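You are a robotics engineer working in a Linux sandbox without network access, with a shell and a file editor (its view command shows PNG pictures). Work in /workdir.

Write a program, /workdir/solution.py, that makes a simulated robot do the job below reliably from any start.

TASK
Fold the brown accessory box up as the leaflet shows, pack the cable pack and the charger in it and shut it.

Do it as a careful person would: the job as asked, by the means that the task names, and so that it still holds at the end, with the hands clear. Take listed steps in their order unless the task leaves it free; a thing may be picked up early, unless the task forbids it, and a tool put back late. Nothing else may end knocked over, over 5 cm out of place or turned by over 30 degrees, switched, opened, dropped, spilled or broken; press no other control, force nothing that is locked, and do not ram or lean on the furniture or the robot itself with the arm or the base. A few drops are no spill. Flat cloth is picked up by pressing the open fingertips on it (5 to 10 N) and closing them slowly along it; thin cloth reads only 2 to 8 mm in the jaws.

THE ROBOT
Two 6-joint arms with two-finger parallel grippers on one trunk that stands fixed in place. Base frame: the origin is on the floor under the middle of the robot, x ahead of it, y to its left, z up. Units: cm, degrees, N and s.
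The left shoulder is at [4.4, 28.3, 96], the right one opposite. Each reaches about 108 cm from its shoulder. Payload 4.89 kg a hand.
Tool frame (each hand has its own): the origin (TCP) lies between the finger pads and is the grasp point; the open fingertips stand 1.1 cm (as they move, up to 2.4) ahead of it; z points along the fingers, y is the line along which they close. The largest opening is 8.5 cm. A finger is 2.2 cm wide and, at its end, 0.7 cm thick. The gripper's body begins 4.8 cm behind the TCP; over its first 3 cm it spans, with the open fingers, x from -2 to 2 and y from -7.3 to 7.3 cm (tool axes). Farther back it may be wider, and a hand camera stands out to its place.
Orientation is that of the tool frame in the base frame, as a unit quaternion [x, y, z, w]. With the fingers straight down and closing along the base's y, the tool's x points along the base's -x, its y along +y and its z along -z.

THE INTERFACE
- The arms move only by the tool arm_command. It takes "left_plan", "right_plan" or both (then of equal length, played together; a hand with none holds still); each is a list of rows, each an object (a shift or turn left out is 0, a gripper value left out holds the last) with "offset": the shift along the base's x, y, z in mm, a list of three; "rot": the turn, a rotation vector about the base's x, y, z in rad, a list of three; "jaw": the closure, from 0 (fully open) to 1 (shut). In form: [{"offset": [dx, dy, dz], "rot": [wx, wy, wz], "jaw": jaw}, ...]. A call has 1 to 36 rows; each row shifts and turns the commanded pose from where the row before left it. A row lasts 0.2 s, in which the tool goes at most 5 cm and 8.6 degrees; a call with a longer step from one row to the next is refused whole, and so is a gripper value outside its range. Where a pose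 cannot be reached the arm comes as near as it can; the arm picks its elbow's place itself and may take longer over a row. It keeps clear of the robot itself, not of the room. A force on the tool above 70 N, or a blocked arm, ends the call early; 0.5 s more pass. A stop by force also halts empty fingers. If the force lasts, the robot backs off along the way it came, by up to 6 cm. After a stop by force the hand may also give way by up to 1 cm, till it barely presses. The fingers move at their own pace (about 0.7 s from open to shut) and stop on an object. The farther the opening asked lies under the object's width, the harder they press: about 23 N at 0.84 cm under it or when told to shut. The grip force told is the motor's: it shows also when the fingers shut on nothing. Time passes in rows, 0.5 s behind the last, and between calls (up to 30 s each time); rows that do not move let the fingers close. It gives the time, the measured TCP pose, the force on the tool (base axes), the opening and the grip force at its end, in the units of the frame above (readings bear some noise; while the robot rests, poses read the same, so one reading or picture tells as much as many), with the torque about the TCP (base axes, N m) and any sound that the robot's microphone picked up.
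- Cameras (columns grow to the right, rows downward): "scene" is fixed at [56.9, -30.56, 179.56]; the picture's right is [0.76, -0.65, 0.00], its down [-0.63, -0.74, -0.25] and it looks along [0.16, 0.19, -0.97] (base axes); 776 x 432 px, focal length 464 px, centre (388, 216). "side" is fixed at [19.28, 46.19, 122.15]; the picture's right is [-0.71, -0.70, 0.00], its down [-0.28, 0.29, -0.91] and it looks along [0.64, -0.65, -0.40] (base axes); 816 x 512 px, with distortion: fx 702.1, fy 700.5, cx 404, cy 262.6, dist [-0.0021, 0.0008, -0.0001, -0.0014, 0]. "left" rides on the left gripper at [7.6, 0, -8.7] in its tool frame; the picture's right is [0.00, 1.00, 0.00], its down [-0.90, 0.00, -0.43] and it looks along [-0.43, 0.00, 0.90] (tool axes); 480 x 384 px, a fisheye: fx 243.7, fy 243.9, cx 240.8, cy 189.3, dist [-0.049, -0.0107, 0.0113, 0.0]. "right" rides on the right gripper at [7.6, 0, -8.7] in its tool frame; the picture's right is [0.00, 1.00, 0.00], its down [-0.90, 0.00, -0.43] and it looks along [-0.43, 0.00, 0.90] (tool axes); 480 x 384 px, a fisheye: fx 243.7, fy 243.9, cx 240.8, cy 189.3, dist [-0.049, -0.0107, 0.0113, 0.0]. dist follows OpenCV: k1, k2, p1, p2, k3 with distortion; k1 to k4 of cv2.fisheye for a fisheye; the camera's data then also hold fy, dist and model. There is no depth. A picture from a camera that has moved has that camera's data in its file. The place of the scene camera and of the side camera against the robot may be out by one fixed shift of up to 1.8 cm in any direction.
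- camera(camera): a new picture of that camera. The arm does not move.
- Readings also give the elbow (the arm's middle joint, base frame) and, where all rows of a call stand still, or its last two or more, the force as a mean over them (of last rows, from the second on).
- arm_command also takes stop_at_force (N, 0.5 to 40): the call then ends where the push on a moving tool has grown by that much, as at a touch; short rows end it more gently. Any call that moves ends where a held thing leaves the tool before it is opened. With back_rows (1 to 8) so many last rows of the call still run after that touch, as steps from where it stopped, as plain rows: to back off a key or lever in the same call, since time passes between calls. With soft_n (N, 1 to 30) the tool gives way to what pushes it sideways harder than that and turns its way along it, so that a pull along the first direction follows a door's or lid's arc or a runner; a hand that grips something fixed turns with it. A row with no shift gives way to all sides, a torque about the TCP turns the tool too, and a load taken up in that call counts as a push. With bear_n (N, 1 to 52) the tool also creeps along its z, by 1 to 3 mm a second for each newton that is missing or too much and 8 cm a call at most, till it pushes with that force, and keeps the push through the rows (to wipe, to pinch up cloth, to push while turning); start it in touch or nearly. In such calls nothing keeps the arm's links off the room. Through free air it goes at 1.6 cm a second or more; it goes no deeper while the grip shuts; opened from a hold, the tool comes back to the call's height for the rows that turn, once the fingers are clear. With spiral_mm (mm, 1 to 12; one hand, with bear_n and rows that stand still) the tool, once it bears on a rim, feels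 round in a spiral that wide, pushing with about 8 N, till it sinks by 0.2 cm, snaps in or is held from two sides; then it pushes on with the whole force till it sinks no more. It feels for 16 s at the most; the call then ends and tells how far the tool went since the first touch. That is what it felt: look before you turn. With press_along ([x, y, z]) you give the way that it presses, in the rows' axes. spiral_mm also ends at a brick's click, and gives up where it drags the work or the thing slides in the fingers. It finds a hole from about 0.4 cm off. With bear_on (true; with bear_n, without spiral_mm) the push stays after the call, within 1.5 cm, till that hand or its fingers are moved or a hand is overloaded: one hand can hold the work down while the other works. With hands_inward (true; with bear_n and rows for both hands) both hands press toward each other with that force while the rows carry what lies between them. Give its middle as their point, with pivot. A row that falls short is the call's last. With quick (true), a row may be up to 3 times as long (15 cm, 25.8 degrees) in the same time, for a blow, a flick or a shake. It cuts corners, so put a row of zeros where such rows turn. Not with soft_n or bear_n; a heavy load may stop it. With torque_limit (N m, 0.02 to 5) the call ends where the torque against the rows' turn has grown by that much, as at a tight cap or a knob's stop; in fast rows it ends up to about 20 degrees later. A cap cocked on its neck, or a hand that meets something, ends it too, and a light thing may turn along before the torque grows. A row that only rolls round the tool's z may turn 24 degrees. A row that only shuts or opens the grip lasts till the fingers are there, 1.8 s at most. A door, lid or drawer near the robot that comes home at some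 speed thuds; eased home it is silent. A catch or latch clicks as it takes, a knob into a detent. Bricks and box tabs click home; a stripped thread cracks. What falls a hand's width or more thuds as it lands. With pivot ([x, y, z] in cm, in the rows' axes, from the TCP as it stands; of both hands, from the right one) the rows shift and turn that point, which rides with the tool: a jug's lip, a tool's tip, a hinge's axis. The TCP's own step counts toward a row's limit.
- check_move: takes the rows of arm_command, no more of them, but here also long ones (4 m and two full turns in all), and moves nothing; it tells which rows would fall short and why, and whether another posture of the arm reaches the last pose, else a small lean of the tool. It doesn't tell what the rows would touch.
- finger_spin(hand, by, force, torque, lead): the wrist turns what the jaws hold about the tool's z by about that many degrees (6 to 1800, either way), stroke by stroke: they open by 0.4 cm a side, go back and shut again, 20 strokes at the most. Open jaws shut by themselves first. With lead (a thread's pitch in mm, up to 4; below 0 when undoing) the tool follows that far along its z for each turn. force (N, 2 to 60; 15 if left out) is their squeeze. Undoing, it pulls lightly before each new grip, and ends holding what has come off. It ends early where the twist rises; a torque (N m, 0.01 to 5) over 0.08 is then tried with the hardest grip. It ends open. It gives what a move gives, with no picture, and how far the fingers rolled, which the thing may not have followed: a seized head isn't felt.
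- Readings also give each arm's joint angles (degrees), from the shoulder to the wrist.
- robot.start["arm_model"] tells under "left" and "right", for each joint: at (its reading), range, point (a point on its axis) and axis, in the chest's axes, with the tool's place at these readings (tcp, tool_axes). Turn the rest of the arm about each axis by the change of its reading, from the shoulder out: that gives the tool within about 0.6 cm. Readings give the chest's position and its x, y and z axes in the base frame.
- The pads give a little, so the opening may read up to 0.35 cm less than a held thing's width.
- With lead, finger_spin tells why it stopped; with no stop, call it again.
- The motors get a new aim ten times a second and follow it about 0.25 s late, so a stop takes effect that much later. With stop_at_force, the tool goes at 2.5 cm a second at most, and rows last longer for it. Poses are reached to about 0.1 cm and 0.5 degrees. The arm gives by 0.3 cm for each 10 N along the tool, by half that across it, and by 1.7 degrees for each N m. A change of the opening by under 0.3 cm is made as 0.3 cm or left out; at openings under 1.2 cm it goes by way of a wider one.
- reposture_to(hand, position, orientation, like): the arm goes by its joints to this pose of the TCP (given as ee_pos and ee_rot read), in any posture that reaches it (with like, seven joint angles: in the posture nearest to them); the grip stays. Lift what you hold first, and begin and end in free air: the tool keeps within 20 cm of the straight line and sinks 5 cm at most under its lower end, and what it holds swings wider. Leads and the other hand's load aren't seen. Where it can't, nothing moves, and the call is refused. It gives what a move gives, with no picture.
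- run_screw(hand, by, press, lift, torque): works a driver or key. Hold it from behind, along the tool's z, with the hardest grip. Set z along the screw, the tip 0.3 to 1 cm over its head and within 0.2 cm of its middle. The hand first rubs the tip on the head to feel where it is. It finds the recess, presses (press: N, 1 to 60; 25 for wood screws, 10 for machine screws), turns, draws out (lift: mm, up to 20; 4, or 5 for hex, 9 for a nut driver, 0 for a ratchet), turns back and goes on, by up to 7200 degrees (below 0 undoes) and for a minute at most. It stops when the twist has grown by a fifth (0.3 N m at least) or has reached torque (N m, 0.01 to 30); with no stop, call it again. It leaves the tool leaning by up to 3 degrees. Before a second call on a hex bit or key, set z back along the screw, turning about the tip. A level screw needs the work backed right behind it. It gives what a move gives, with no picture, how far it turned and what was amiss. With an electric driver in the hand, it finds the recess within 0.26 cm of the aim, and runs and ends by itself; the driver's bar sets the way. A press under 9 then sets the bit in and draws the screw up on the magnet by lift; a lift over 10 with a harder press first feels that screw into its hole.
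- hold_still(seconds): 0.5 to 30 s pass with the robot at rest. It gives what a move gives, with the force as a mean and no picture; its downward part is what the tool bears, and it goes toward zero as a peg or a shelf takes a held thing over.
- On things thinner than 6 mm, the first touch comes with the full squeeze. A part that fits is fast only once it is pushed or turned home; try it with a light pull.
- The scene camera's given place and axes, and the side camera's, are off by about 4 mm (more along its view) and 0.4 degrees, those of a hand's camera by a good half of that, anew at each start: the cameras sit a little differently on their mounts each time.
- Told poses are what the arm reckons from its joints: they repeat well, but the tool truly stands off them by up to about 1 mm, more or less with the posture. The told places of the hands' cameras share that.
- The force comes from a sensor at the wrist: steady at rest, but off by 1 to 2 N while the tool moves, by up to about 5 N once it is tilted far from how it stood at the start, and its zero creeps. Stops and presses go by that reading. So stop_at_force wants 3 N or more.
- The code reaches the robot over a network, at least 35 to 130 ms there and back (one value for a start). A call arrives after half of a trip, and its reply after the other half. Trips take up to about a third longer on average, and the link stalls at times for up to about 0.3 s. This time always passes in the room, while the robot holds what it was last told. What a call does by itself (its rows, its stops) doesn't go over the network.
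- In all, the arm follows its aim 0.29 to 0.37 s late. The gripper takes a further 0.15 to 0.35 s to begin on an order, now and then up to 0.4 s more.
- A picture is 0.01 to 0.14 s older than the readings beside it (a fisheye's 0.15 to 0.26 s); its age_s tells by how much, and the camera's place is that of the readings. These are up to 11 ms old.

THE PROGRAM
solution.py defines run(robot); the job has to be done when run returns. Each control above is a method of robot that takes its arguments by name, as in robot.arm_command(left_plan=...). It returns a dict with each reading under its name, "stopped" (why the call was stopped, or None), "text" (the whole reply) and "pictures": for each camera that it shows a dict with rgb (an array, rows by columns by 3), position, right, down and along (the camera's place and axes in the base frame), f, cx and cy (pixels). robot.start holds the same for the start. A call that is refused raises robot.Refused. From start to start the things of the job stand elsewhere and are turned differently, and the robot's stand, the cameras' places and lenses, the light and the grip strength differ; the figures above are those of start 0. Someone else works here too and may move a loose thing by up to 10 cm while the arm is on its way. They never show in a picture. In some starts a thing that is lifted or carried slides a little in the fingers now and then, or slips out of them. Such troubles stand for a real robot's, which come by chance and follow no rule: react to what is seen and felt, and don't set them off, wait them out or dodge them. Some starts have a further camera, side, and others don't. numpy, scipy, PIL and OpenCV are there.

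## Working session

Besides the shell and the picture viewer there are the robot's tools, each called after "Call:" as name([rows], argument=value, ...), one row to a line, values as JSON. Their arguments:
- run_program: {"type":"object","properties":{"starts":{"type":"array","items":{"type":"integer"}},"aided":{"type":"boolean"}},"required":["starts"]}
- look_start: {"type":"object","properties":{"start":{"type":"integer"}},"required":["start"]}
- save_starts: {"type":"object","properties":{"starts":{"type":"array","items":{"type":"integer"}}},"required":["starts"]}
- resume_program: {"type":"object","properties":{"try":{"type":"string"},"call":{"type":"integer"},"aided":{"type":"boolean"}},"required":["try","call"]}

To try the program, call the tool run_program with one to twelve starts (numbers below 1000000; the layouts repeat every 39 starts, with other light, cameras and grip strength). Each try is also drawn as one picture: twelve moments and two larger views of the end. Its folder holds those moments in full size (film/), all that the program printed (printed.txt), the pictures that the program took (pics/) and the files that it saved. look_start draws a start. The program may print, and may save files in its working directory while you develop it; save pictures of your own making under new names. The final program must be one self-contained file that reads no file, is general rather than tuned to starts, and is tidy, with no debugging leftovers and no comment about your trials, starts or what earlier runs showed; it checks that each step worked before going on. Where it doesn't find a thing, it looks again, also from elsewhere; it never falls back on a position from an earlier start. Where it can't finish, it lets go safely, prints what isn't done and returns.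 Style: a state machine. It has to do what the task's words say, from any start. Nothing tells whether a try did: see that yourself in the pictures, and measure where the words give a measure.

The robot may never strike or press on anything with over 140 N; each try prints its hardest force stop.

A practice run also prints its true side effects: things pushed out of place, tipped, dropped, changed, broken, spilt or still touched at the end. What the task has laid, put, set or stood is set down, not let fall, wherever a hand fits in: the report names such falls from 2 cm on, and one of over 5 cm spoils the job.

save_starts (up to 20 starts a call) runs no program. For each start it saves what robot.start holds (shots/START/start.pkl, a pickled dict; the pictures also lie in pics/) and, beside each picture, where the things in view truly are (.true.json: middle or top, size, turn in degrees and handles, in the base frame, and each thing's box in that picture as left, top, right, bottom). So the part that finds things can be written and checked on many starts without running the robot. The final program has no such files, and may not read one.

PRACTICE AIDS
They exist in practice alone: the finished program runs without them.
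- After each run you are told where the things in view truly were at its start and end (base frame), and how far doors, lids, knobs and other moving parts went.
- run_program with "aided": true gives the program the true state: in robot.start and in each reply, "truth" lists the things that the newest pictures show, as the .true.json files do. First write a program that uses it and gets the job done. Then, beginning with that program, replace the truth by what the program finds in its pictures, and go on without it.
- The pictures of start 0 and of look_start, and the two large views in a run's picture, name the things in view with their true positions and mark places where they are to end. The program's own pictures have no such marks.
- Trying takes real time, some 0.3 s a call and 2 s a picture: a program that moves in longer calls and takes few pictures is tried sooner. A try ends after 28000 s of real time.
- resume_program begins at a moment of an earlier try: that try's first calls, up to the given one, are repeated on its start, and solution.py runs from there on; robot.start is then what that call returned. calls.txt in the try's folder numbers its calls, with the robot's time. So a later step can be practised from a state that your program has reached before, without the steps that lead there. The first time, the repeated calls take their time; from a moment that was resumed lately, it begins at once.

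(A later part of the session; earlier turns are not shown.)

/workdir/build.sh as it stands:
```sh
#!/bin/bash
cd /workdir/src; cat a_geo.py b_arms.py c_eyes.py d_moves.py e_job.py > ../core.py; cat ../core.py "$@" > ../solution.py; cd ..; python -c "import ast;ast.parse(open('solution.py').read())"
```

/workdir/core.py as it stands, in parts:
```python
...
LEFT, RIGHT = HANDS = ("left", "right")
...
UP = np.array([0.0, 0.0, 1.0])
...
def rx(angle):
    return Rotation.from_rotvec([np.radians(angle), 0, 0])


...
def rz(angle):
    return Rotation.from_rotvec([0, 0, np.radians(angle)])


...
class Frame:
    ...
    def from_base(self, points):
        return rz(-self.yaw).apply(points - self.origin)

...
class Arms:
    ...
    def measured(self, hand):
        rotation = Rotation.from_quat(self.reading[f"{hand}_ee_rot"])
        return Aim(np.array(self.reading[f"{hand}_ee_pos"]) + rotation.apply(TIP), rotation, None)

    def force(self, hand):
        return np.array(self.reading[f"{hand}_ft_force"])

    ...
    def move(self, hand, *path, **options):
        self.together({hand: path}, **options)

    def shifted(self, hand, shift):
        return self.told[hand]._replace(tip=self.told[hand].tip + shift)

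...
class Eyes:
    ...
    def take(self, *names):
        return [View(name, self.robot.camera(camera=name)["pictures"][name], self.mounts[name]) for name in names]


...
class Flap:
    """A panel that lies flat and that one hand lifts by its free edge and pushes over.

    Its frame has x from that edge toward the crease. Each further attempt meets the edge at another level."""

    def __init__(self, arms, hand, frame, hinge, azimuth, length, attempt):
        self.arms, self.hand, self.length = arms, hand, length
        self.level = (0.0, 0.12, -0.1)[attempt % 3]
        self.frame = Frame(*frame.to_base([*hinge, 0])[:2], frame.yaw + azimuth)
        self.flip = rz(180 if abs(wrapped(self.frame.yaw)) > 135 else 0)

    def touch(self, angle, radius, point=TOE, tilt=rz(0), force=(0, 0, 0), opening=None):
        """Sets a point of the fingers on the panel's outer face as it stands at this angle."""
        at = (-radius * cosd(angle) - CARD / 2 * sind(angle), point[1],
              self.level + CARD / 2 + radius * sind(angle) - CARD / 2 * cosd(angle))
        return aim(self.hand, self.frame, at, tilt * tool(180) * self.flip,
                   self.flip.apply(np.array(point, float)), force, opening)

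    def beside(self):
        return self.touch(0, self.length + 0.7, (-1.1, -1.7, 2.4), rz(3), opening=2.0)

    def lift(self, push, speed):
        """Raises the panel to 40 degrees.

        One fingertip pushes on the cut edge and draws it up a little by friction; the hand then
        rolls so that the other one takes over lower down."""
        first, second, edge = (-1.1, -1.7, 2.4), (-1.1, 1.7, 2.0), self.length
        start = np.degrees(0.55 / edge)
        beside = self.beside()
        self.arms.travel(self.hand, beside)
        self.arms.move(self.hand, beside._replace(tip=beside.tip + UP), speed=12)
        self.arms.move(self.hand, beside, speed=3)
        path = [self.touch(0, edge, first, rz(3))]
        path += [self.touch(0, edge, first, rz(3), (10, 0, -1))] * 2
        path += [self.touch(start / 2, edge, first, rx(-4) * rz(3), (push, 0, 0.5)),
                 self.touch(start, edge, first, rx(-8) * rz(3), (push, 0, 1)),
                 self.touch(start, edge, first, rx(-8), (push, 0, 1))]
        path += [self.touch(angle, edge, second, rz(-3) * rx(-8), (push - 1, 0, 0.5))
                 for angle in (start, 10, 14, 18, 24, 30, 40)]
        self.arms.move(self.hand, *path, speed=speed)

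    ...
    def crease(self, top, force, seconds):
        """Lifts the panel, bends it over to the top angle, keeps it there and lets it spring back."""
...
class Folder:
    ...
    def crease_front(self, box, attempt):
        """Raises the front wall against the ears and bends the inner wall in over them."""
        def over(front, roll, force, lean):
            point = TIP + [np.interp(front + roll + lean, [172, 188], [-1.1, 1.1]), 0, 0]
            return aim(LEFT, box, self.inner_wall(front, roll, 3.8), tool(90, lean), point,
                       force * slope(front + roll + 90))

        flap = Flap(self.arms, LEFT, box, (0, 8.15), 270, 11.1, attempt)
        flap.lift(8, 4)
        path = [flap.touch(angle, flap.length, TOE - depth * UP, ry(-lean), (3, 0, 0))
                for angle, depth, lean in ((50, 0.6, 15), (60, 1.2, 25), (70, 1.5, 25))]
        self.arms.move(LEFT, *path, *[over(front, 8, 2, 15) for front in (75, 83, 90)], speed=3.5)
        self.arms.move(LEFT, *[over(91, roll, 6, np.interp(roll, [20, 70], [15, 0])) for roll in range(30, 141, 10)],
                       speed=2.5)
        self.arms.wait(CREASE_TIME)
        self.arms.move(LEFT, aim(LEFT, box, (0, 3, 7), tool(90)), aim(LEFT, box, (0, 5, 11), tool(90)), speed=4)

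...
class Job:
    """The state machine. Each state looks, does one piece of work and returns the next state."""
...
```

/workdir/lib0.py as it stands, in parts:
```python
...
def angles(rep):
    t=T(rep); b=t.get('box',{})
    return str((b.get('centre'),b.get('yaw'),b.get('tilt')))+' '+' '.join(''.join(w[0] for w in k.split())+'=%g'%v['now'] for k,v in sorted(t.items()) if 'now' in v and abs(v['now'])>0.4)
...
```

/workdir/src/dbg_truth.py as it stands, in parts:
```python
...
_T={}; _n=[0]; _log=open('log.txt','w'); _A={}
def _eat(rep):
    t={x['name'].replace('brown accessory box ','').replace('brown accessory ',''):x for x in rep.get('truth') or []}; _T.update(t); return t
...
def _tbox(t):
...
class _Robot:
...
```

```bash
cd /workdir && ls runs/052_start137 | grep -v look; ls runs/051_start100 | grep -v look; diff runs/051_start100/solution.py runs/052_start137/solution.py | head -60; grep "crease_front/lift" runs/052_start109/log.txt | cut -c1-140; for d in runs/05[012]_* runs/049_*; do echo -n "$d: "; grep "fold_front/crease_front/lift" $d/log.txt | sed -n 2,3p | cut -d' ' -f5-6 | tr '\n' ' '; grep -B1 "crease_front/lift/travel" $d/log.txt | head -1; done
```

```text
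calls.txt
film
film.png
log.txt
pics
printed.txt
solution.py
calls.txt
film
film.png
log.txt
pics
printed.txt
solution.py
670,671c670,672
<     lines = long_lines([view], plan.points(0).swapaxes(0, 1), False)
<     return min((y for _, y, _ in lines if y > farthest + 1), default=np.inf)
---
>     covered = ndimage.binary_dilation(plan.fill(things), iterations=14)
>     lines = long_lines([view], plan.points(0).swapaxes(0, 1), covered.T)
>     return min((y for _, y, _ in lines if y > farthest + 3), default=np.inf)
132 293.7 crease_front/lift/travel  L(-0.1,21.2,10.1) F0,1,0 w2.0 rF-2,-2,33  
133 295.2 fold_front/crease_front/lift  L(-0.2,21.2,1.0) F0,1,0 w2.0 rF-3,-1,33  
134 296.2 fold_front/crease_front/lift  L(-0.1,21.1,0.0) F0,0,0 w2.0 rF-3,-2,33  
135 301.3 fold_front/crease_front/lift  L(0.0,17.7,7.0) F0,0,1 w2.0 rF-2,-2,33  
147 341.5 crease_front/lift/travel  L(-0.1,21.2,10.1) F1,1,0 w2.0 rF-3,1,32  
148 343.0 fold_front/crease_front/lift  L(-0.2,21.2,1.1) F-0,0,1 w2.0 rF-3,0,33  
149 344.0 fold_front/crease_front/lift  L(-0.2,21.2,0.2) F0,0,1 w2.0 rF-3,0,32  
150 349.1 fold_front/crease_front/lift  L(-0.0,17.7,7.2) F1,1,1 w2.0 rF-3,0,32  
162 389.6 crease_front/lift/travel  L(-0.2,21.2,10.1) F0,1,0 w2.0 rF-2,-2,34  
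163 391.1 fold_front/crease_front/lift  L(-0.2,21.2,1.0) F0,0,0 w2.0 rF-2,-1,33  
164 393.0 fold_front/crease_front/lift  L(-0.1,21.1,0.0) F-1,-0,4 w2.0 rF-2,-1,33  
165 397.3 fold_front/crease_front/lift  L(-0.0,17.7,6.9) F-0,3,-0 w2.0 rF-2,-1,33  
runs/050_start118: L(0.0,21.1,0.1) F-0,-0,0 L(0.1,17.7,7.0) F-0,2,-0 127 303.3 held 62.8,-6.6,-0  
runs/050_start123: runs/050_start87: L(-0.1,21.1,0.0) F-0,1,1 L(-0.1,17.7,7.0) F0,2,-1 149 360.3 held 69.1,-6.4,0  
runs/050_start88: L(-0.1,21.2,0.0) F-0,-0,1 L(-0.1,17.7,7.1) F1,2,0 136 308.6 held 59.9,-6.5,-0  
runs/050_start89: L(-0.1,21.1,0.0) F-1,0,1 L(0.0,17.7,7.0) F1,3,0 145 330.0 held 64.2,-6.6,-0  
runs/050_start90: L(-0.1,21.1,0.1) F0,0,1 L(-0.0,17.7,7.0) F0,2,1 127 311.6 held 68.8,-6.5,-0  
runs/050_start92: L(-0.0,21.2,0.0) F-0,0,1 L(-0.0,17.7,7.0) F2,2,-1 140 327.8 held 68.8,-6.6,-0  
runs/050_start93: L(-0.2,21.2,0.1) F0,-1,-0 L(-0.1,17.7,7.1) F1,2,-2 158 341.0 held 69.0,-6.5,-0  
runs/051_start100: L(-0.1,21.2,0.1) F0,0,1 L(-0.1,17.8,7.0) F0,2,-1 136 302.2 held 63.8,-6.5,-0  
runs/051_start101: L(-0.0,21.2,0.0) F-0,0,1 L(0.0,17.8,7.0) F-0,4,0 127 293.2 held 64.5,-6.5,-0  
runs/051_start162: L(-0.0,21.2,0.1) F0,-1,2 L(-0.0,17.7,7.1) F-0,2,-1 158 340.3 held 60.1,-6.4,0  
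runs/051_start94: L(-0.1,21.0,0.0) F-0,1,2 L(-0.0,17.6,7.0) F1,4,0 127 303.1 held 74.1,-6.5,-0  
runs/051_start95: L(-0.1,21.1,0.1) F-0,0,0 L(-0.0,17.7,7.1) F0,2,-1 139 313.3 held 60.1,-6.5,0  
runs/051_start96: L(-0.1,21.2,0.1) F0,0,0 L(-0.0,17.7,7.1) F1,2,-1 148 327.3 held 66.6,-6.5,-0  
runs/051_start98: runs/051_start99: L(-0.1,21.2,0.0) F0,0,0 L(0.0,17.7,7.1) F-2,2,-2 139 326.5 held 64.0,-6.4,0  
runs/052_start102: L(-0.0,21.2,0.1) F1,-1,-0 L(-0.0,17.7,7.0) F1,1,-2 139 321.3 held 68.7,-6.5,0  
runs/052_start104: L(-0.1,21.1,0.0) F1,0,0 L(0.0,17.7,7.0) F1,2,-0 127 299.9 held 69.1,-6.4,1  
runs/052_start105: L(-0.0,21.1,0.1) F-2,0,3 L(0.0,17.8,6.9) F1,3,1 139 319.8 held 74.1,-6.5,-0  
runs/052_start106: L(-0.1,21.1,0.1) F0,-0,0 L(-0.1,17.7,7.0) F1,2,-1 139 316.9 held 64.0,-6.5,-0  
runs/052_start107: L(-0.1,21.1,0.1) F-1,-0,0 L(-0.0,17.7,7.0) F-0,2,-1 128 301.0 held 69.0,-6.5,-0  
runs/052_start109: L(-0.1,21.1,0.0) F0,0,0 L(0.0,17.7,7.0) F0,0,1 131 290.3 held 66.5,-6.6,-0  
runs/052_start110: L(-0.1,21.1,0.0) F1,0,0 L(-0.0,17.7,7.1) F0,2,-1 127 287.3 held 64.4,-6.5,-0  
runs/052_start137: L(-0.1,21.1,0.0) F-0,0,0 L(-0.0,17.6,7.0) F-1,0,-0 139 317.1 held 64.1,-6.5,-0  
runs/049_start79: L(-0.0,21.2,0.1) F0,-0,-0 L(0.0,17.7,7.0) F0,3,-1 127 296.8 held 62.6,-6.5,-0  
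runs/049_start81: L(-0.0,21.2,0.0) F0,-2,1 L(-0.0,17.7,6.9) F1,2,-1 139 333.2 held 74.1,-6.5,-1  
runs/049_start82: L(-0.0,21.1,0.0) F1,0,0 L(-0.0,17.7,7.1) F-0,2,-0 122 289.5 held 74.3,-6.4,-1  
runs/049_start84: runs/049_start85: L(-0.0,21.1,0.1) F-0,-1,0 L(0.0,17.7,7.0) F1,2,-0 122 300.1 held 69.3,-6.4,0  
runs/049_start86: L(-0.0,21.1,0.0) F0,1,1 L(0.0,17.7,7.0) F0,3,-1 139 332.5 held 73.6,-6.5,-0  
```

```bash
cd /workdir && cat > src/dbg_lift.py <<'EOF'
def run(robot):
    r=_Robot(robot); _eat(robot.start); job=Job(r); arms=job.arms
    job.eyes.take(LEFT,'scene'); box=job.box=_tbox(r.t)
    print('true box',box.x,box.y,box.yaw,{k:round(v,1) for k,v in box.angles.items() if v})
    for k in('front wall','wall top','inner wall'): print(k,_T.get(k))
    flap=Flap(arms,LEFT,box,(0,8.15),270,11.1,0)
    print('beside: ideal',box.from_base(flap.beside().tip).round(2),'is',box.from_base(arms.told[LEFT].tip).round(2))
    d=arms.told[LEFT].tip-flap.beside().tip; flap.frame.x+=d[0]; flap.frame.y+=d[1]
    first, second, edge = (-1.1, -1.7, 2.4), (-1.1, 1.7, 2.0), flap.length; push=8; self=flap
    start = np.degrees(0.55 / edge)
    path = [self.touch(0, edge, first, rz(3))]
    path += [self.touch(0, edge, first, rz(3), (10, 0, -1))]
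    path += [self.touch(start / 2, edge, first, rx(-4) * rz(3), (push, 0, 0.5)),
             self.touch(start, edge, first, rx(-8) * rz(3), (push, 0, 1)),
             self.touch(start, edge, first, rx(-8), (push, 0, 1))]
    path += [self.touch(angle, edge, second, rz(-3) * rx(-8), (push - 1, 0, 0.5))
             for angle in (start, 6, 10, 14, 18)]
    for p in path:
        arms.move(LEFT,p,speed=4,rest=2)
        print(box.from_base(arms.measured(LEFT).tip).round(2),arms.force(LEFT).round(1),arms.force(RIGHT).round(1),[round(_T[k]['now'],1) for k in('front wall','wall top','inner wall')],_T['box']['centre'])
EOF
./build.sh dbg_truth.py dbg_lift.py
```

```text
(no output)
```

Call:
resume_program(try="052_start137", call=142, aided=true)

```text
start 137: the program ran to its end; ended at 337 s after 12 calls; force stops 0; side effects: ab box is still touched; picture: runs/053_start137/film.png
truly, at the start (base frame, cm): brown accessory box middle [75.8, -19.9, 74.1], turned -172.0 degrees; cable pack middle [74.7, 15.4, 75.0], turned 87.0 degrees; brown accessory box inside top [75.8, -20.1, 74.3], turned -172.0 degrees; charger middle [60.5, 2.7, 75.1], turned 5.0 degrees; brown accessory box right back ear middle [64.6, -32.3, 74.1], turned to 0.0 degrees (shut 90.0, open 0.0); brown accessory box right side middle [63.1, -21.6, 74.1], turned to 0.0 degrees (shut 90.0, open 0.0); brown accessory box right lid wing middle [67.0, -42.8, 74.1], turned to 0.0 degrees (shut 90.0, open 0.0); brown accessory box back wall middle [77.3, -30.7, 74.1], turned to -0.0 degrees (shut 90.0, open 0.0); brown accessory box lid middle [78.6, -40.9, 74.1], turned to 0.0 degrees (shut 90.0, open 0.0); brown accessory box right front ear middle [61.7, -11.0, 74.1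], turned to -0.0 degrees (shut 90.0, open 0.0); brown accessory box lid flap middle [79.9, -50.6, 74.1], turned to 0.0 degrees (shut 90.0, open 0.0); brown accessory box front wall middle [74.4, -9.2, 74.1], turned to -0.0 degrees (shut 90.0, open 0.0); brown accessory box wall top middle [74.0, -6.2, 74.1], turned to -0.0 degrees (shut 90.0, open 0.0); brown accessory box left back ear middle [89.9, -28.9, 74.1], turned to 0.0 degrees (shut 90.0, open 0.0); brown accessory box left lid wing middle [90.3, -39.7, 74.1], turned to 0.0 degrees (shut 90.0, open 0.0); brown accessory box inner wall middle [73.6, -3.3, 74.1], turned to -0.0 degrees (shut 90.0, open 0.0)
truly, at the end (base frame, cm): brown accessory box middle [64.1, -6.7, 74.1], turned 180.0 degrees; cable pack middle [61.0, 23.5, 75.0], turned 89.0 degrees; brown accessory box inside top [64.1, -6.9, 74.3], turned 180.0 degrees; charger middle [73.4, 23.5, 75.1], turned 90.0 degrees; brown accessory box inner wall middle [64.2, 10.0, 74.2], turned to 0.4 degrees (shut 90.0, open 0.0); brown accessory box back wall middle [64.1, -17.5, 74.1], turned to 0.0 degrees (shut 90.0, open 0.0); brown accessory box wall top middle [64.2, 7.1, 74.2], turned to 0.2 degrees (shut 90.0, open 0.0); brown accessory box right back ear middle [56.9, -14.8, 76.7], turned to 85.0 degrees (shut 90.0, open 0.0); brown accessory box left back ear middle [71.3, -14.8, 76.7], turned to 85.4 degrees (shut 90.0, open 0.0); brown accessory box front wall middle [64.2, 4.1, 74.2], turned to 0.1 degrees (shut 90.0, open 0.0); brown accessory box right side middle [54.0, -6.7, 76.8], turned to 91.1 degrees (shut 90.0, open 0.0); brown accessory box left side middle [74.2, -6.7, 76.8], turned to 91.0 degrees (shut 90.0, open 0.0); brown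 accessory box left front ear middle [71.3, 1.4, 76.7], turned to 83.0 degrees (shut 90.0, open 0.0); brown accessory box right front ear middle [57.0, 1.5, 76.7], turned to 83.5 degrees (shut 90.0, open 0.0); brown accessory box lid middle [64.1, -27.8, 74.2], turned to -0.0 degrees (shut 90.0, open 0.0); brown accessory box right lid wing middle [52.3, -28.1, 74.2], turned to 0.0 degrees (shut 90.0, open 0.0)
truly, parts that move: brown accessory box right back ear turns from 90 (shut) to 0 (open) degrees: 0 at the start, -69.7 to 145.5 on the way, 85 at the end; brown accessory box right side turns from 90 (shut) to 0 (open) degrees: 0 at the start, 0 to 158.2 on the way, 91.1 at the end; brown accessory box right lid wing turns from 90 (shut) to 0 (open) degrees: 0 at the start, 0 to 0 on the way, 0 at the end; brown accessory box back wall turns from 90 (shut) to 0 (open) degrees: -0 at the start, -0.2 to 0.1 on the way, 0 at the end; brown accessory box lid turns from 90 (shut) to 0 (open) degrees: 0 at the start, -0.1 to 0.1 on the way, -0 at the end; brown accessory box right front ear turns from 90 (shut) to 0 (open) degrees: -0 at the start, -69.7 to 143 on the way, 83.5 at the end; brown accessory box lid flap turns from 90 (shut) to 0 (open) degrees: 0 at the start, 0 to 0 on the way, 0 at the end; brown accessory box front wall turns from 90 (shut) to 0 (open) degrees: -0 at the start, -0 to 8.8 on the way, 0.1 at the end
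true box 64.13910087287883 -6.708340752939459 -0.14741533325818099 {'far side': 91.4, 'far front ear': 83.0, 'far back ear': 85.4, 'near side': 91.9, 'near front ear': 83.5, 'near back ear': 85.0}
front wall {'name': 'brown accessory box front wall', 'centre': [64.2, 4.1, 74.2], 'moves': 'turns', 'axis': [1.0, 0.0, 0.0], 'pivot': [64.2, 1.5, 74.1], 'now': -0.0, 'shut_open': [90.0, 0.0]}
wall top {'name': 'brown accessory box wall top', 'centre': [64.2, 7.1, 74.2], 'moves': 'turns', 'axis': [1.0, 0.0, 0.0], 'pivot': [64.2, 6.8, 74.2], 'now': 0.0, 'shut_open': [90.0, 0.0]}
inner wall {'name': 'brown accessory box inner wall', 'centre': [64.2, 10.0, 74.2], 'handles': [[64.2, 11.9, 74.2]], 'moves': 'turns', 'axis': [1.0, 0.0, 0.0], 'pivot': [64.2, 7.4, 74.2], 'now': -0.0, 'shut_open': [90.0, 0.0]}
beside: ideal [-0.06 21.14  0.  ] is [-8.00e-02  2.13e+01  1.00e-02]
[-1.300e-01  2.066e+01  2.000e-02] [-0.2  0.2  0.1] [-3.3  0.2 32.8] [-0.0, 0.0, -0.0] [64.1, -6.7, 74.1]
[-0.13 20.41  0.06] [0.2 3.9 0.4] [-3.4  0.3 32.6] [-0.0, 0.0, -0.0] [64.1, -6.7, 74.1]
[-0.2  20.42  0.21] [ 0.   1.7 -0.3] [-3.3  0.3 32.7] [1.1, 0.1, -0.0] [64.1, -6.7, 74.1]
[-0.14 20.4   0.39] [-0.8  1.8 -0.1] [-3.2  0.3 32.6] [1.9, 0.6, 0.4] [64.1, -6.7, 74.1]
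[-0.11 20.32  0.36] [-0.7  3.7 -0.2] [-3.3  0.3 32.9] [1.7, 0.7, 0.5] [64.1, -6.7, 74.1]
[-0.03 20.42  0.41] [-1.4  2.3 -0.2] [-3.3  0.2 32.8] [2.1, 0.7, 0.5] [64.1, -6.7, 74.1]
[-0.07 20.4   1.06] [ 1.   2.7 -1. ] [-3.4  0.1 32.8] [4.3, 1.9, 1.5] [64.1, -6.7, 74.1]
[-0.06 20.26  1.78] [-0.7  1.4 -1. ] [-3.3  0.3 32.7] [6.8, 3.3, 2.8] [64.1, -6.7, 74.1]
[-0.05 20.13  2.54] [ 0.3  2.8 -0.9] [-3.2  0.1 32.8] [8.8, 4.7, 4.1] [64.1, -6.7, 74.1]
[-0.05 19.91  3.3 ] [-0.1  0.5  0.1] [-3.1  0.3 32.6] [0.1, 0.2, 0.4] [64.1, -6.7, 74.1]
```

```bash
cd /workdir && for d in runs/05[012]_* runs/049_*; do echo -n "$(grep -c " crease/lift/travel" $d/log.txt)/$(grep -c "crease_again/travel" $d/log.txt) "; done; cat > src/dbg_lift.py <<'EOF'
def run(robot):
    r=_Robot(robot); _eat(robot.start); job=Job(r); arms=job.arms
    job.eyes.take(LEFT,'scene'); box=job.box=_tbox(r.t)
    d=arms.told[LEFT].tip-Flap(arms,LEFT,box,(0,8.15),270,11.1,0).beside().tip
    for deep in (0.1,0.2,0.3,0.45,0.6,0.8):
        self=flap=Flap(arms,LEFT,box,(0,8.15),270,11.1,0)
        flap.frame.x+=d[0]; flap.frame.y+=d[1]-deep
        first, second, edge = (-1.1, -1.7, 2.4), (-1.1, 1.7, 2.0), flap.length; push=8
        start = np.degrees(0.55 / edge)
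        b=self.touch(0, self.length + 0.7+deep, (-1.1, -1.7, 2.4), rz(3), opening=2.0)
        arms.move(LEFT,b._replace(tip=b.tip+UP),speed=8); arms.move(LEFT,b,speed=3,rest=2)
        print('deep',deep,[round(_T[k]['now'],1) for k in('front wall','wall top','inner wall')])
        path = [self.touch(0, edge, first, rz(3), (10, 0, -1))]
        path += [self.touch(start / 2, edge, first, rx(-4) * rz(3), (push, 0, 0.5)),
                 self.touch(start, edge, first, rx(-8) * rz(3), (push, 0, 1)),
                 self.touch(start, edge, first, rx(-8), (push, 0, 1))]
        path += [self.touch(angle, edge, second, rz(-3) * rx(-8), (push - 1, 0, 0.5))
                 for angle in (start, 10, 14, 18, 24)]
        o=[]
        for p in path:
            arms.move(LEFT,p,speed=4,rest=2)
            o.append('%.0fN %s'%(arms.force(LEFT)[1],'/'.join('%.0f'%_T[k]['now'] for k in('front wall','wall top','inner wall'))))
        print('  ',' | '.join(o),_T['box']['centre'])
        arms.move(LEFT,arms.shifted(LEFT,np.array([0,3,0])),speed=4)
EOF
./build.sh dbg_truth.py dbg_lift.py
```

```text
5/0 0/0 5/0 5/0 5/0 5/0 5/0 5/0 5/0 5/0 5/0 5/0 5/0 5/0 0/0 5/0 5/0 5/0 5/0 5/0 5/0 5/0 5/0 5/0 5/0 5/0 5/0 0/0 5/0 5/0 
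```

Call:
resume_program(try="052_start137", call=142, aided=true)

```text
start 137: the program ran to its end; ended at 426 s after 74 calls; force stops 0; side effects: ab box is still touched; picture: runs/054_start137/film.png
truly, at the start (base frame, cm): brown accessory box middle [75.8, -19.9, 74.1], turned -172.0 degrees; cable pack middle [74.7, 15.4, 75.0], turned 87.0 degrees; brown accessory box inside top [75.8, -20.1, 74.3], turned -172.0 degrees; charger middle [60.5, 2.7, 75.1], turned 5.0 degrees; brown accessory box right back ear middle [64.6, -32.3, 74.1], turned to 0.0 degrees (shut 90.0, open 0.0); brown accessory box right side middle [63.1, -21.6, 74.1], turned to 0.0 degrees (shut 90.0, open 0.0); brown accessory box right lid wing middle [67.0, -42.8, 74.1], turned to 0.0 degrees (shut 90.0, open 0.0); brown accessory box back wall middle [77.3, -30.7, 74.1], turned to -0.0 degrees (shut 90.0, open 0.0); brown accessory box lid middle [78.6, -40.9, 74.1], turned to 0.0 degrees (shut 90.0, open 0.0); brown accessory box right front ear middle [61.7, -11.0, 74.1], turned to -0.0 degrees (shut 90.0, open 0.0); brown accessory box lid flap middle [79.9, -50.6, 74.1], turned to 0.0 degrees (shut 90.0, open 0.0); brown accessory box front wall middle [74.4, -9.2, 74.1], turned to -0.0 degrees (shut 90.0, open 0.0); brown accessory box wall top middle [74.0, -6.2, 74.1], turned to -0.0 degrees (shut 90.0, open 0.0); brown accessory box left back ear middle [89.9, -28.9, 74.1], turned to 0.0 degrees (shut 90.0, open 0.0); brown accessory box left lid wing middle [90.3, -39.7, 74.1], turned to 0.0 degrees (shut 90.0, open 0.0); brown accessory box inner wall middle [73.6, -3.3, 74.1], turned to -0.0 degrees (shut 90.0, open 0.0)
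truly, at the end (base frame, cm): brown accessory box middle [64.2, -6.9, 74.1], turned 180.0 degrees; cable pack middle [61.0, 23.5, 75.0], turned 89.0 degrees; brown accessory box inside top [64.2, -7.1, 74.3], turned 180.0 degrees; charger middle [73.4, 23.5, 75.1], turned 90.0 degrees; brown accessory box back wall middle [64.2, -17.7, 74.1], turned to 0.0 degrees (shut 90.0, open 0.0); brown accessory box inner wall middle [64.3, 9.8, 75.0], turned to 0.4 degrees (shut 90.0, open 0.0); brown accessory box right back ear middle [57.0, -15.0, 76.8], turned to 85.0 degrees (shut 90.0, open 0.0); brown accessory box left back ear middle [71.4, -15.0, 76.8], turned to 85.4 degrees (shut 90.0, open 0.0); brown accessory box wall top middle [64.3, 6.9, 74.7], turned to 0.2 degrees (shut 90.0, open 0.0); brown accessory box right side middle [54.1, -6.9, 76.8], turned to 89.9 degrees (shut 90.0, open 0.0); brown accessory box left side middle [74.4, -7.0, 76.8], turned to 89.7 degrees (shut 90.0, open 0.0); brown accessory box front wall middle [64.3, 3.9, 74.4], turned to 5.7 degrees (shut 90.0, open 0.0); brown accessory box right front ear middle [57.0, 1.3, 76.8], turned to 83.4 degrees (shut 90.0, open 0.0); brown accessory box left front ear middle [71.5, 1.2, 76.8], turned to 83.0 degrees (shut 90.0, open 0.0); brown accessory box lid middle [64.2, -28.0, 74.1], turned to -0.0 degrees (shut 90.0, open 0.0); brown accessory box right lid wing middle [52.4, -28.3, 74.2], turned to 0.0 degrees (shut 90.0, open 0.0)
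truly, parts that move: brown accessory box right back ear turns from 90 (shut) to 0 (open) degrees: 0 at the start, 0 to 85 on the way, 85 at the end; brown accessory box right side turns from 90 (shut) to 0 (open) degrees: 0 at the start, 0 to 91.9 on the way, 89.9 at the end; brown accessory box right lid wing turns from 90 (shut) to 0 (open) degrees: 0 at the start, 0 to 0 on the way, 0 at the end; brown accessory box back wall turns from 90 (shut) to 0 (open) degrees: -0 at the start, -0 to -0 on the way, 0 at the end; brown accessory box lid turns from 90 (shut) to 0 (open) degrees: 0 at the start, 0 to 0 on the way, -0 at the end; brown accessory box right front ear turns from 90 (shut) to 0 (open) degrees: -0 at the start, -0 to 83.5 on the way, 83.4 at the end; brown accessory box lid flap turns from 90 (shut) to 0 (open) degrees: 0 at the start, 0 to 0 on the way, 0 at the end; brown accessory box front wall turns from 90 (shut) to 0 (open) degrees: -0 at the start, -0 to 21.9 on the way, 5.7 at the end
deep 0.1 [-0.0, 0.0, -0.0]
   6N -0/0/-0 | 3N 1/0/0 | 4N 2/1/0 | 6N 2/1/0 | 3N 2/1/0 | 3N 7/4/3 | 3N 10/5/4 | 3N 12/7/6 | 4N 16/9/8 [64.1, -6.7, 74.1]
deep 0.2 [0.4, -0.1, 0.2]
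   10N 0/-0/0 | 7N 2/-0/0 | 7N 3/0/0 | 7N 3/0/0 | 5N 3/0/0 | 3N 8/3/3 | 4N 10/5/4 | 3N 13/6/6 | 3N 17/8/7 [64.2, -6.7, 74.1]
deep 0.3 [1.0, -0.2, 0.1]
   12N 1/-0/-0 | 9N 2/-0/-0 | 10N 4/-0/-0 | 9N 4/-0/-0 | 7N 4/-0/-0 | 6N 8/3/3 | 4N 11/5/4 | 4N 14/7/6 | 2N 18/8/7 [64.2, -6.8, 74.1]
deep 0.45 [2.1, -0.2, 0.1]
   14N 2/-0/0 | 12N 3/-0/0 | 12N 5/-0/0 | 11N 5/-0/0 | 9N 5/-0/0 | 6N 9/4/3 | 6N 12/5/5 | 4N 14/7/6 | 4N 19/9/8 [64.2, -6.8, 74.1]
deep 0.6 [3.3, -0.0, 0.2]
   17N 3/-0/-0 | 15N 5/-0/-0 | 12N 6/-0/-0 | 15N 6/-0/-0 | 11N 7/-0/-0 | 8N 10/4/4 | 6N 13/5/5 | 4N 16/7/6 | 2N 21/8/7 [64.2, -6.9, 74.1]
deep 0.8 [4.5, 0.1, 0.3]
   22N 5/-0/-0 | 19N 6/-0/-0 | 15N 8/-0/-0 | 18N 8/-0/-0 | 14N 8/-0/-0 | 9N 11/4/4 | 7N 14/6/6 | 6N 17/7/6 | 4N 22/8/8 [64.2, -6.9, 74.1]
```

```bash
cd /workdir && python - <<'EOF'
p='src/d_moves.py'; s=open(p).read()
s=s.replace('''    Its frame has x from that edge toward the crease. Each further attempt meets the edge at another level."""''','''    Its frame has x from that edge toward the crease. Each further attempt meets the edge at another
    level and pushes harder on it."""''')
s=s.replace('''        self.level = (0.0, 0.12, -0.1)[attempt % 3]
''','''        self.level, self.extra_push = (0.0, 0.12, -0.1)[attempt % 3], 2.5 * attempt
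''')
s=s.replace('''        start = np.degrees(0.55 / edge)
''','''        start, push = np.degrees(0.55 / edge), push + self.extra_push
''')
s=s.replace("rz(3), (10, 0, -1))] * 2","rz(3), (push, 0, -1))] * 2")
s=s.replace("flap.lift(8, 4)","flap.lift(12, 4)")
open(p,'w').write(s)
EOF
./build.sh; diff core.py runs/052_start137/solution.py | head -40; awk 'length>120' solution.py | wc -l
```

```text
744,745c744
<     Its frame has x from that edge toward the crease. Each further attempt meets the edge at another
<     level and pushes harder on it."""
---
>     Its frame has x from that edge toward the crease. Each further attempt meets the edge at another level."""
749c748
<         self.level, self.extra_push = (0.0, 0.12, -0.1)[attempt % 3], 2.5 * attempt
---
>         self.level = (0.0, 0.12, -0.1)[attempt % 3]
769c768
<         start, push = np.degrees(0.55 / edge), push + self.extra_push
---
>         start = np.degrees(0.55 / edge)
775c774
<         path += [self.touch(0, edge, first, rz(3), (push, 0, -1))] * 2
---
>         path += [self.touch(0, edge, first, rz(3), (10, 0, -1))] * 2
887c886
<         flap.lift(12, 4)
---
>         flap.lift(8, 4)
1455a1455,1527
> 
> # ---- practice only
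> import pickle, re
> _N={'front wall':'front','wall top':'top','inner wall':'inner','back wall':'back','lid':'lid','lid flap':'flap'}
> for _a,_b in(('left','far'),('right','near')):
>     _N.update({_a+' side':_b+' side',_a+' lid wing':_b+' wing',_a+' front ear':_b+' front ear',_a+' back ear':_b+' back ear'})
> _PIV={'back wall':(0,-8.15),'front wall':(0,8.15),'left side':(10.15,0),'right side':(-10.15,0)}
> _T={}; _n=[0]; _log=open('log.txt','w'); _A={}
> def _eat(rep):
>     t={x['name'].replace('brown accessory box ','').replace('brown accessory ',''):x for x in rep.get('truth') or []}; _T.update(t); return t
> def _short(n): return ''.join(w[0] for w in n.split()) if ' ' in n else n
> def _changes(A):
>     now={_short(v):round(_T[k]['now']) for k,v in _N.items() if k in _T}
>     if 'box' in _T: now['box']=(*_T['box']['centre'][:2],_T['box']['yaw'],_T['box']['tilt'])
>     for k in('cable pack','charger'):
>         if k in _T: now[k[:3]]=(*_T[k]['centre'],_T[k]['yaw'],_T[k]['tilt'])
>     s=' '.join(f'{k}={v}' for k,v in now.items() if A.get(k,0)!=v).replace(', ',','); A.update(now); return s
> def _tbox(t):
0
```

Call:
run_program(starts=[111,112,113,114,115,116,117,119,122,130])

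```text
start 111: the program ran to its end; ended at 645 s after 285 calls; force stops 0; side effects: none; picture: runs/055_start111/film.png
truly, at the start (base frame, cm): brown accessory box middle [80.7, -7.4, 74.1], turned 168.0 degrees; cable pack middle [88.6, 21.2, 75.0], turned -151.0 degrees; brown accessory box inside top [80.6, -7.6, 74.3], turned 168.0 degrees; charger middle [74.3, 18.6, 75.1], turned -68.0 degrees; brown accessory box right front ear middle [70.3, 5.7, 74.1], turned to -0.0 degrees (shut 90.0, open 0.0); brown accessory box right lid wing middle [64.8, -26.1, 74.1], turned to 0.0 degrees (shut 90.0, open 0.0); brown accessory box right back ear middle [66.0, -15.4, 74.1], turned to 0.0 degrees (shut 90.0, open 0.0); brown accessory box right side middle [68.1, -4.9, 74.1], turned to 0.0 degrees (shut 90.0, open 0.0); brown accessory box lid middle [76.4, -28.1, 74.1], turned to 0.0 degrees (shut 90.0, open 0.0); brown accessory box inner wall middle [84.1, 9.0, 74.1], turned to -0.0 degrees (shut 90.0, open 0.0); brown accessory box lid flap middle [74.4, -37.8, 74.1], turned to 0.0 degrees (shut 90.0, open 0.0); brown accessory box wall top middle [83.5, 6.1, 74.1], turned to -0.0 degrees (shut 90.0, open 0.0); brown accessory box back wall middle [78.5, -18.1, 74.1], turned to -0.0 degrees (shut 90.0, open 0.0); brown accessory box front wall middle [82.9, 3.2, 74.1], turned to -0.0 degrees (shut 90.0, open 0.0)
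truly, at the end (base frame, cm): brown accessory box middle [68.8, -6.7, 74.1], turned 180.0 degrees; cable pack middle [66.1, -7.0, 75.3], turned 180.0 degrees; charger middle [73.1, -7.0, 75.4], turned -90.0 degrees; brown accessory box wall top middle [68.8, 1.2, 79.5], turned to 90.0 degrees (shut 90.0, open 0.0); brown accessory box lid middle [68.8, -7.4, 79.4], turned to 92.6 degrees (shut 90.0, open 0.0); brown accessory box lid flap middle [68.8, 0.3, 77.2], turned to 87.1 degrees (shut 90.0, open 0.0); brown accessory box back wall middle [68.7, -15.0, 76.8], turned to 87.7 degrees (shut 90.0, open 0.0); brown accessory box front wall middle [68.8, 1.5, 76.8], turned to 89.5 degrees (shut 90.0, open 0.0); brown accessory box inner wall middle [68.8, 0.8, 76.8], turned to 89.2 degrees (shut 90.0, open 0.0); brown accessory box left back ear middle [76.0, -14.6, 76.8], turned to 89.5 degrees (shut 90.0, open 0.0); brown accessory box left front ear middle [76.0, 1.1, 76.8], turned to 89.6 degrees (shut 90.0, open 0.0); brown accessory box right back ear middle [61.5, -14.5, 76.8], turned to 89.5 degrees (shut 90.0, open 0.0); brown accessory box right front ear middle [61.5, 1.2, 76.8], turned to 89.6 degrees (shut 90.0, open 0.0); brown accessory box left lid wing middle [78.2, -7.1, 77.4], turned to 96.3 degrees (shut 90.0, open 0.0); brown accessory box left side middle [78.9, -6.7, 76.8], turned to 89.3 degrees (shut 90.0, open 0.0); brown accessory box right lid wing middle [59.3, -7.0, 77.4], turned to 96.1 degrees (shut 90.0, open 0.0)
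truly, parts that move: brown accessory box right front ear turns from 90 (shut) to 0 (open) degrees: -0 at the start, -69.1 to 147.3 on the way, 89.6 at the end; brown accessory box right lid wing turns from 90 (shut) to 0 (open) degrees: 0 at the start, 0 to 164.8 on the way, 96.1 at the end; brown accessory box right back ear turns from 90 (shut) to 0 (open) degrees: 0 at the start, -69 to 145.8 on the way, 89.5 at the end; brown accessory box right side turns from 90 (shut) to 0 (open) degrees: 0 at the start, 0 to 158 on the way, 89.6 at the end; brown accessory box lid turns from 90 (shut) to 0 (open) degrees: 0 at the start, -0.2 to 92.6 on the way, 92.6 at the end; brown accessory box inner wall turns from 90 (shut) to 0 (open) degrees: -0 at the start, -0 to 108.7 on the way, 89.2 at the end; brown accessory box lid flap turns from 90 (shut) to 0 (open) degrees: 0 at the start, 0 to 115.2 on the way, 87.1 at the end; brown accessory box wall top turns from 90 (shut) to 0 (open) degrees: -0 at the start, -0 to 98 on the way, 90 at the end

start 112: the program ran to its end; ended at 637 s after 283 calls; force stops 0; side effects: none; picture: runs/055_start112/film.png
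truly, at the start (base frame, cm): brown accessory box middle [84.6, -11.8, 74.1], turned 160.0 degrees; cable pack middle [86.3, 17.2, 75.0], turned 77.0 degrees; brown accessory box inside top [84.5, -11.9, 74.3], turned 160.0 degrees; charger middle [95.9, 30.2, 75.1], turned 59.0 degrees; brown accessory box right lid wing middle [66.3, -28.0, 74.1], turned to 0.0 degrees (shut 90.0, open 0.0); brown accessory box right back ear middle [68.9, -17.6, 74.1], turned to 0.0 degrees (shut 90.0, open 0.0); brown accessory box right side middle [72.5, -7.4, 74.1], turned to 0.0 degrees (shut 90.0, open 0.0); brown accessory box lid middle [77.5, -31.6, 74.1], turned to 0.0 degrees (shut 90.0, open 0.0); brown accessory box back wall middle [81.0, -21.9, 74.1], turned to -0.0 degrees (shut 90.0, open 0.0); brown accessory box lid flap middle [74.2, -40.9, 74.1], turned to 0.0 degrees (shut 90.0, open 0.0); brown accessory box right front ear middle [76.2, 2.7, 74.1], turned to -0.0 degrees (shut 90.0, open 0.0)
truly, at the end (base frame, cm): brown accessory box middle [74.3, -6.7, 74.1], turned 180.0 degrees; cable pack middle [71.8, -6.8, 75.3], turned -1.0 degrees; brown accessory box inside top [74.3, -6.8, 74.3], turned 180.0 degrees; charger middle [78.7, -6.9, 75.4], turned 90.0 degrees; brown accessory box wall top middle [74.3, 1.2, 79.4], turned to 91.2 degrees (shut 90.0, open 0.0); brown accessory box lid middle [74.3, -7.4, 79.3], turned to 93.6 degrees (shut 90.0, open 0.0); brown accessory box back wall middle [74.2, -14.9, 76.8], turned to 87.7 degrees (shut 90.0, open 0.0); brown accessory box front wall middle [74.3, 1.5, 76.8], turned to 89.5 degrees (shut 90.0, open 0.0); brown accessory box inner wall middle [74.3, 0.8, 76.8], turned to 88.1 degrees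 (shut 90.0, open 0.0); brown accessory box lid flap middle [74.3, 0.4, 76.9], turned to 86.2 degrees (shut 90.0, open 0.0); brown accessory box left back ear middle [81.5, -14.6, 76.8], turned to 89.5 degrees (shut 90.0, open 0.0); brown accessory box left front ear middle [81.6, 1.1, 76.8], turned to 89.6 degrees (shut 90.0, open 0.0); brown accessory box right back ear middle [67.0, -14.5, 76.8], turned to 89.5 degrees (shut 90.0, open 0.0); brown accessory box right front ear middle [67.1, 1.2, 76.8], turned to 89.6 degrees (shut 90.0, open 0.0); brown accessory box left lid wing middle [83.8, -7.2, 77.2], turned to 94.8 degrees (shut 90.0, open 0.0); brown accessory box left side middle [84.5, -6.7, 76.8], turned to 89.6 degrees (shut 90.0, open 0.0)
truly, parts that move: brown accessory box right lid wing turns from 90 (shut) to 0 (open) degrees: 0 at the start, 0 to 166.2 on the way, 96.7 at the end; brown accessory box right back ear turns from 90 (shut) to 0 (open) degrees: 0 at the start, -68 to 144.7 on the way, 89.5 at the end; brown accessory box right side turns from 90 (shut) to 0 (open) degrees: 0 at the start, 0 to 157.7 on the way, 89.5 at the end; brown accessory box lid turns from 90 (shut) to 0 (open) degrees: 0 at the start, 0 to 93.6 on the way, 93.6 at the end; brown accessory box back wall turns from 90 (shut) to 0 (open) degrees: -0 at the start, -0 to 90.5 on the way, 87.7 at the end; brown accessory box lid flap turns from 90 (shut) to 0 (open) degrees: 0 at the start, 0 to 117.7 on the way, 86.2 at the end; brown accessory box right front ear turns from 90 (shut) to 0 (open) degrees: -0 at the start, -68.1 to 143.8 on the way, 89.6 at the end; brown accessory box left lid wing turns from 90 (shut) to 0 (open) degrees: 0 at the start, 0 to 162.5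 on the way, 94.8 at the end

start 113: the program ran to its end; ended at 671 s after 287 calls; force stops 0; side effects: none; picture: runs/055_start113/film.png
truly, at the start (base frame, cm): brown accessory box middle [83.2, -11.1, 74.1], turned -170.0 degrees; cable pack middle [91.4, 17.4, 75.0], turned -76.0 degrees; brown accessory box inside top [83.2, -11.3, 74.3], turned -170.0 degrees; charger middle [79.2, 14.8, 75.1], turned -19.0 degrees; brown accessory box right back ear middle [72.4, -23.9, 74.1], turned to 0.0 degrees (shut 90.0, open 0.0); brown accessory box inner wall middle [80.4, 5.4, 74.1], turned to -0.0 degrees (shut 90.0, open 0.0); brown accessory box right side middle [70.6, -13.3, 74.1], turned to 0.0 degrees (shut 90.0, open 0.0); brown accessory box right lid wing middle [75.2, -34.3, 74.1], turned to 0.0 degrees (shut 90.0, open 0.0); brown accessory box wall top middle [80.9, 2.5, 74.1], turned to -0.0 degrees (shut 90.0, open 0.0); brown accessory box right front ear middle [68.8, -2.7, 74.1], turned to -0.0 degrees (shut 90.0, open 0.0); brown accessory box front wall middle [81.4, -0.5, 74.1], turned to -0.0 degrees (shut 90.0, open 0.0); brown accessory box back wall middle [85.0, -21.8, 74.1], turned to -0.0 degrees (shut 90.0, open 0.0); brown accessory box lid middle [86.7, -32.0, 74.1], turned to 0.0 degrees (shut 90.0, open 0.0); brown accessory box left front ear middle [94.0, 1.6, 74.1], turned to -0.0 degrees (shut 90.0, open 0.0)
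truly, at the end (base frame, cm): brown accessory box middle [73.7, -6.5, 74.1], turned -180.0 degrees; cable pack middle [71.2, -6.8, 75.3], turned -179.0 degrees; brown accessory box inside top [73.7, -6.7, 74.3], turned -180.0 degrees; charger middle [78.3, -6.7, 75.4], turned 90.0 degrees; brown accessory box wall top middle [73.7, 1.3, 79.4], turned to 91.2 degrees (shut 90.0, open 0.0); brown accessory box lid middle [73.8, -7.3, 79.3], turned to 93.2 degrees (shut 90.0, open 0.0); brown accessory box back wall middle [73.8, -14.8, 76.8], turned to 87.7 degrees (shut 90.0, open 0.0); brown accessory box lid flap middle [73.7, 0.5, 77.0], turned to 86.6 degrees (shut 90.0, open 0.0); brown accessory box front wall middle [73.7, 1.6, 76.8], turned to 89.5 degrees (shut 90.0, open 0.0); brown accessory box inner wall middle [73.7, 0.9, 76.8], turned to 88.1 degrees (shut 90.0, open 0.0); brown accessory box left back ear middle [81.0, -14.4, 76.8], turned to 89.5 degrees (shut 90.0, open 0.0); brown accessory box left front ear middle [81.0, 1.3, 76.8], turned to 89.6 degrees (shut 90.0, open 0.0); brown accessory box right back ear middle [66.5, -14.4, 76.8], turned to 89.5 degrees (shut 90.0, open 0.0); brown accessory box right front ear middle [66.5, 1.3, 76.8], turned to 89.6 degrees (shut 90.0, open 0.0); brown accessory box left lid wing middle [83.2, -6.9, 77.3], turned to 96.3 degrees (shut 90.0, open 0.0); brown accessory box left side middle [83.9, -6.5, 76.8], turned to 89.6 degrees (shut 90.0, open 0.0)
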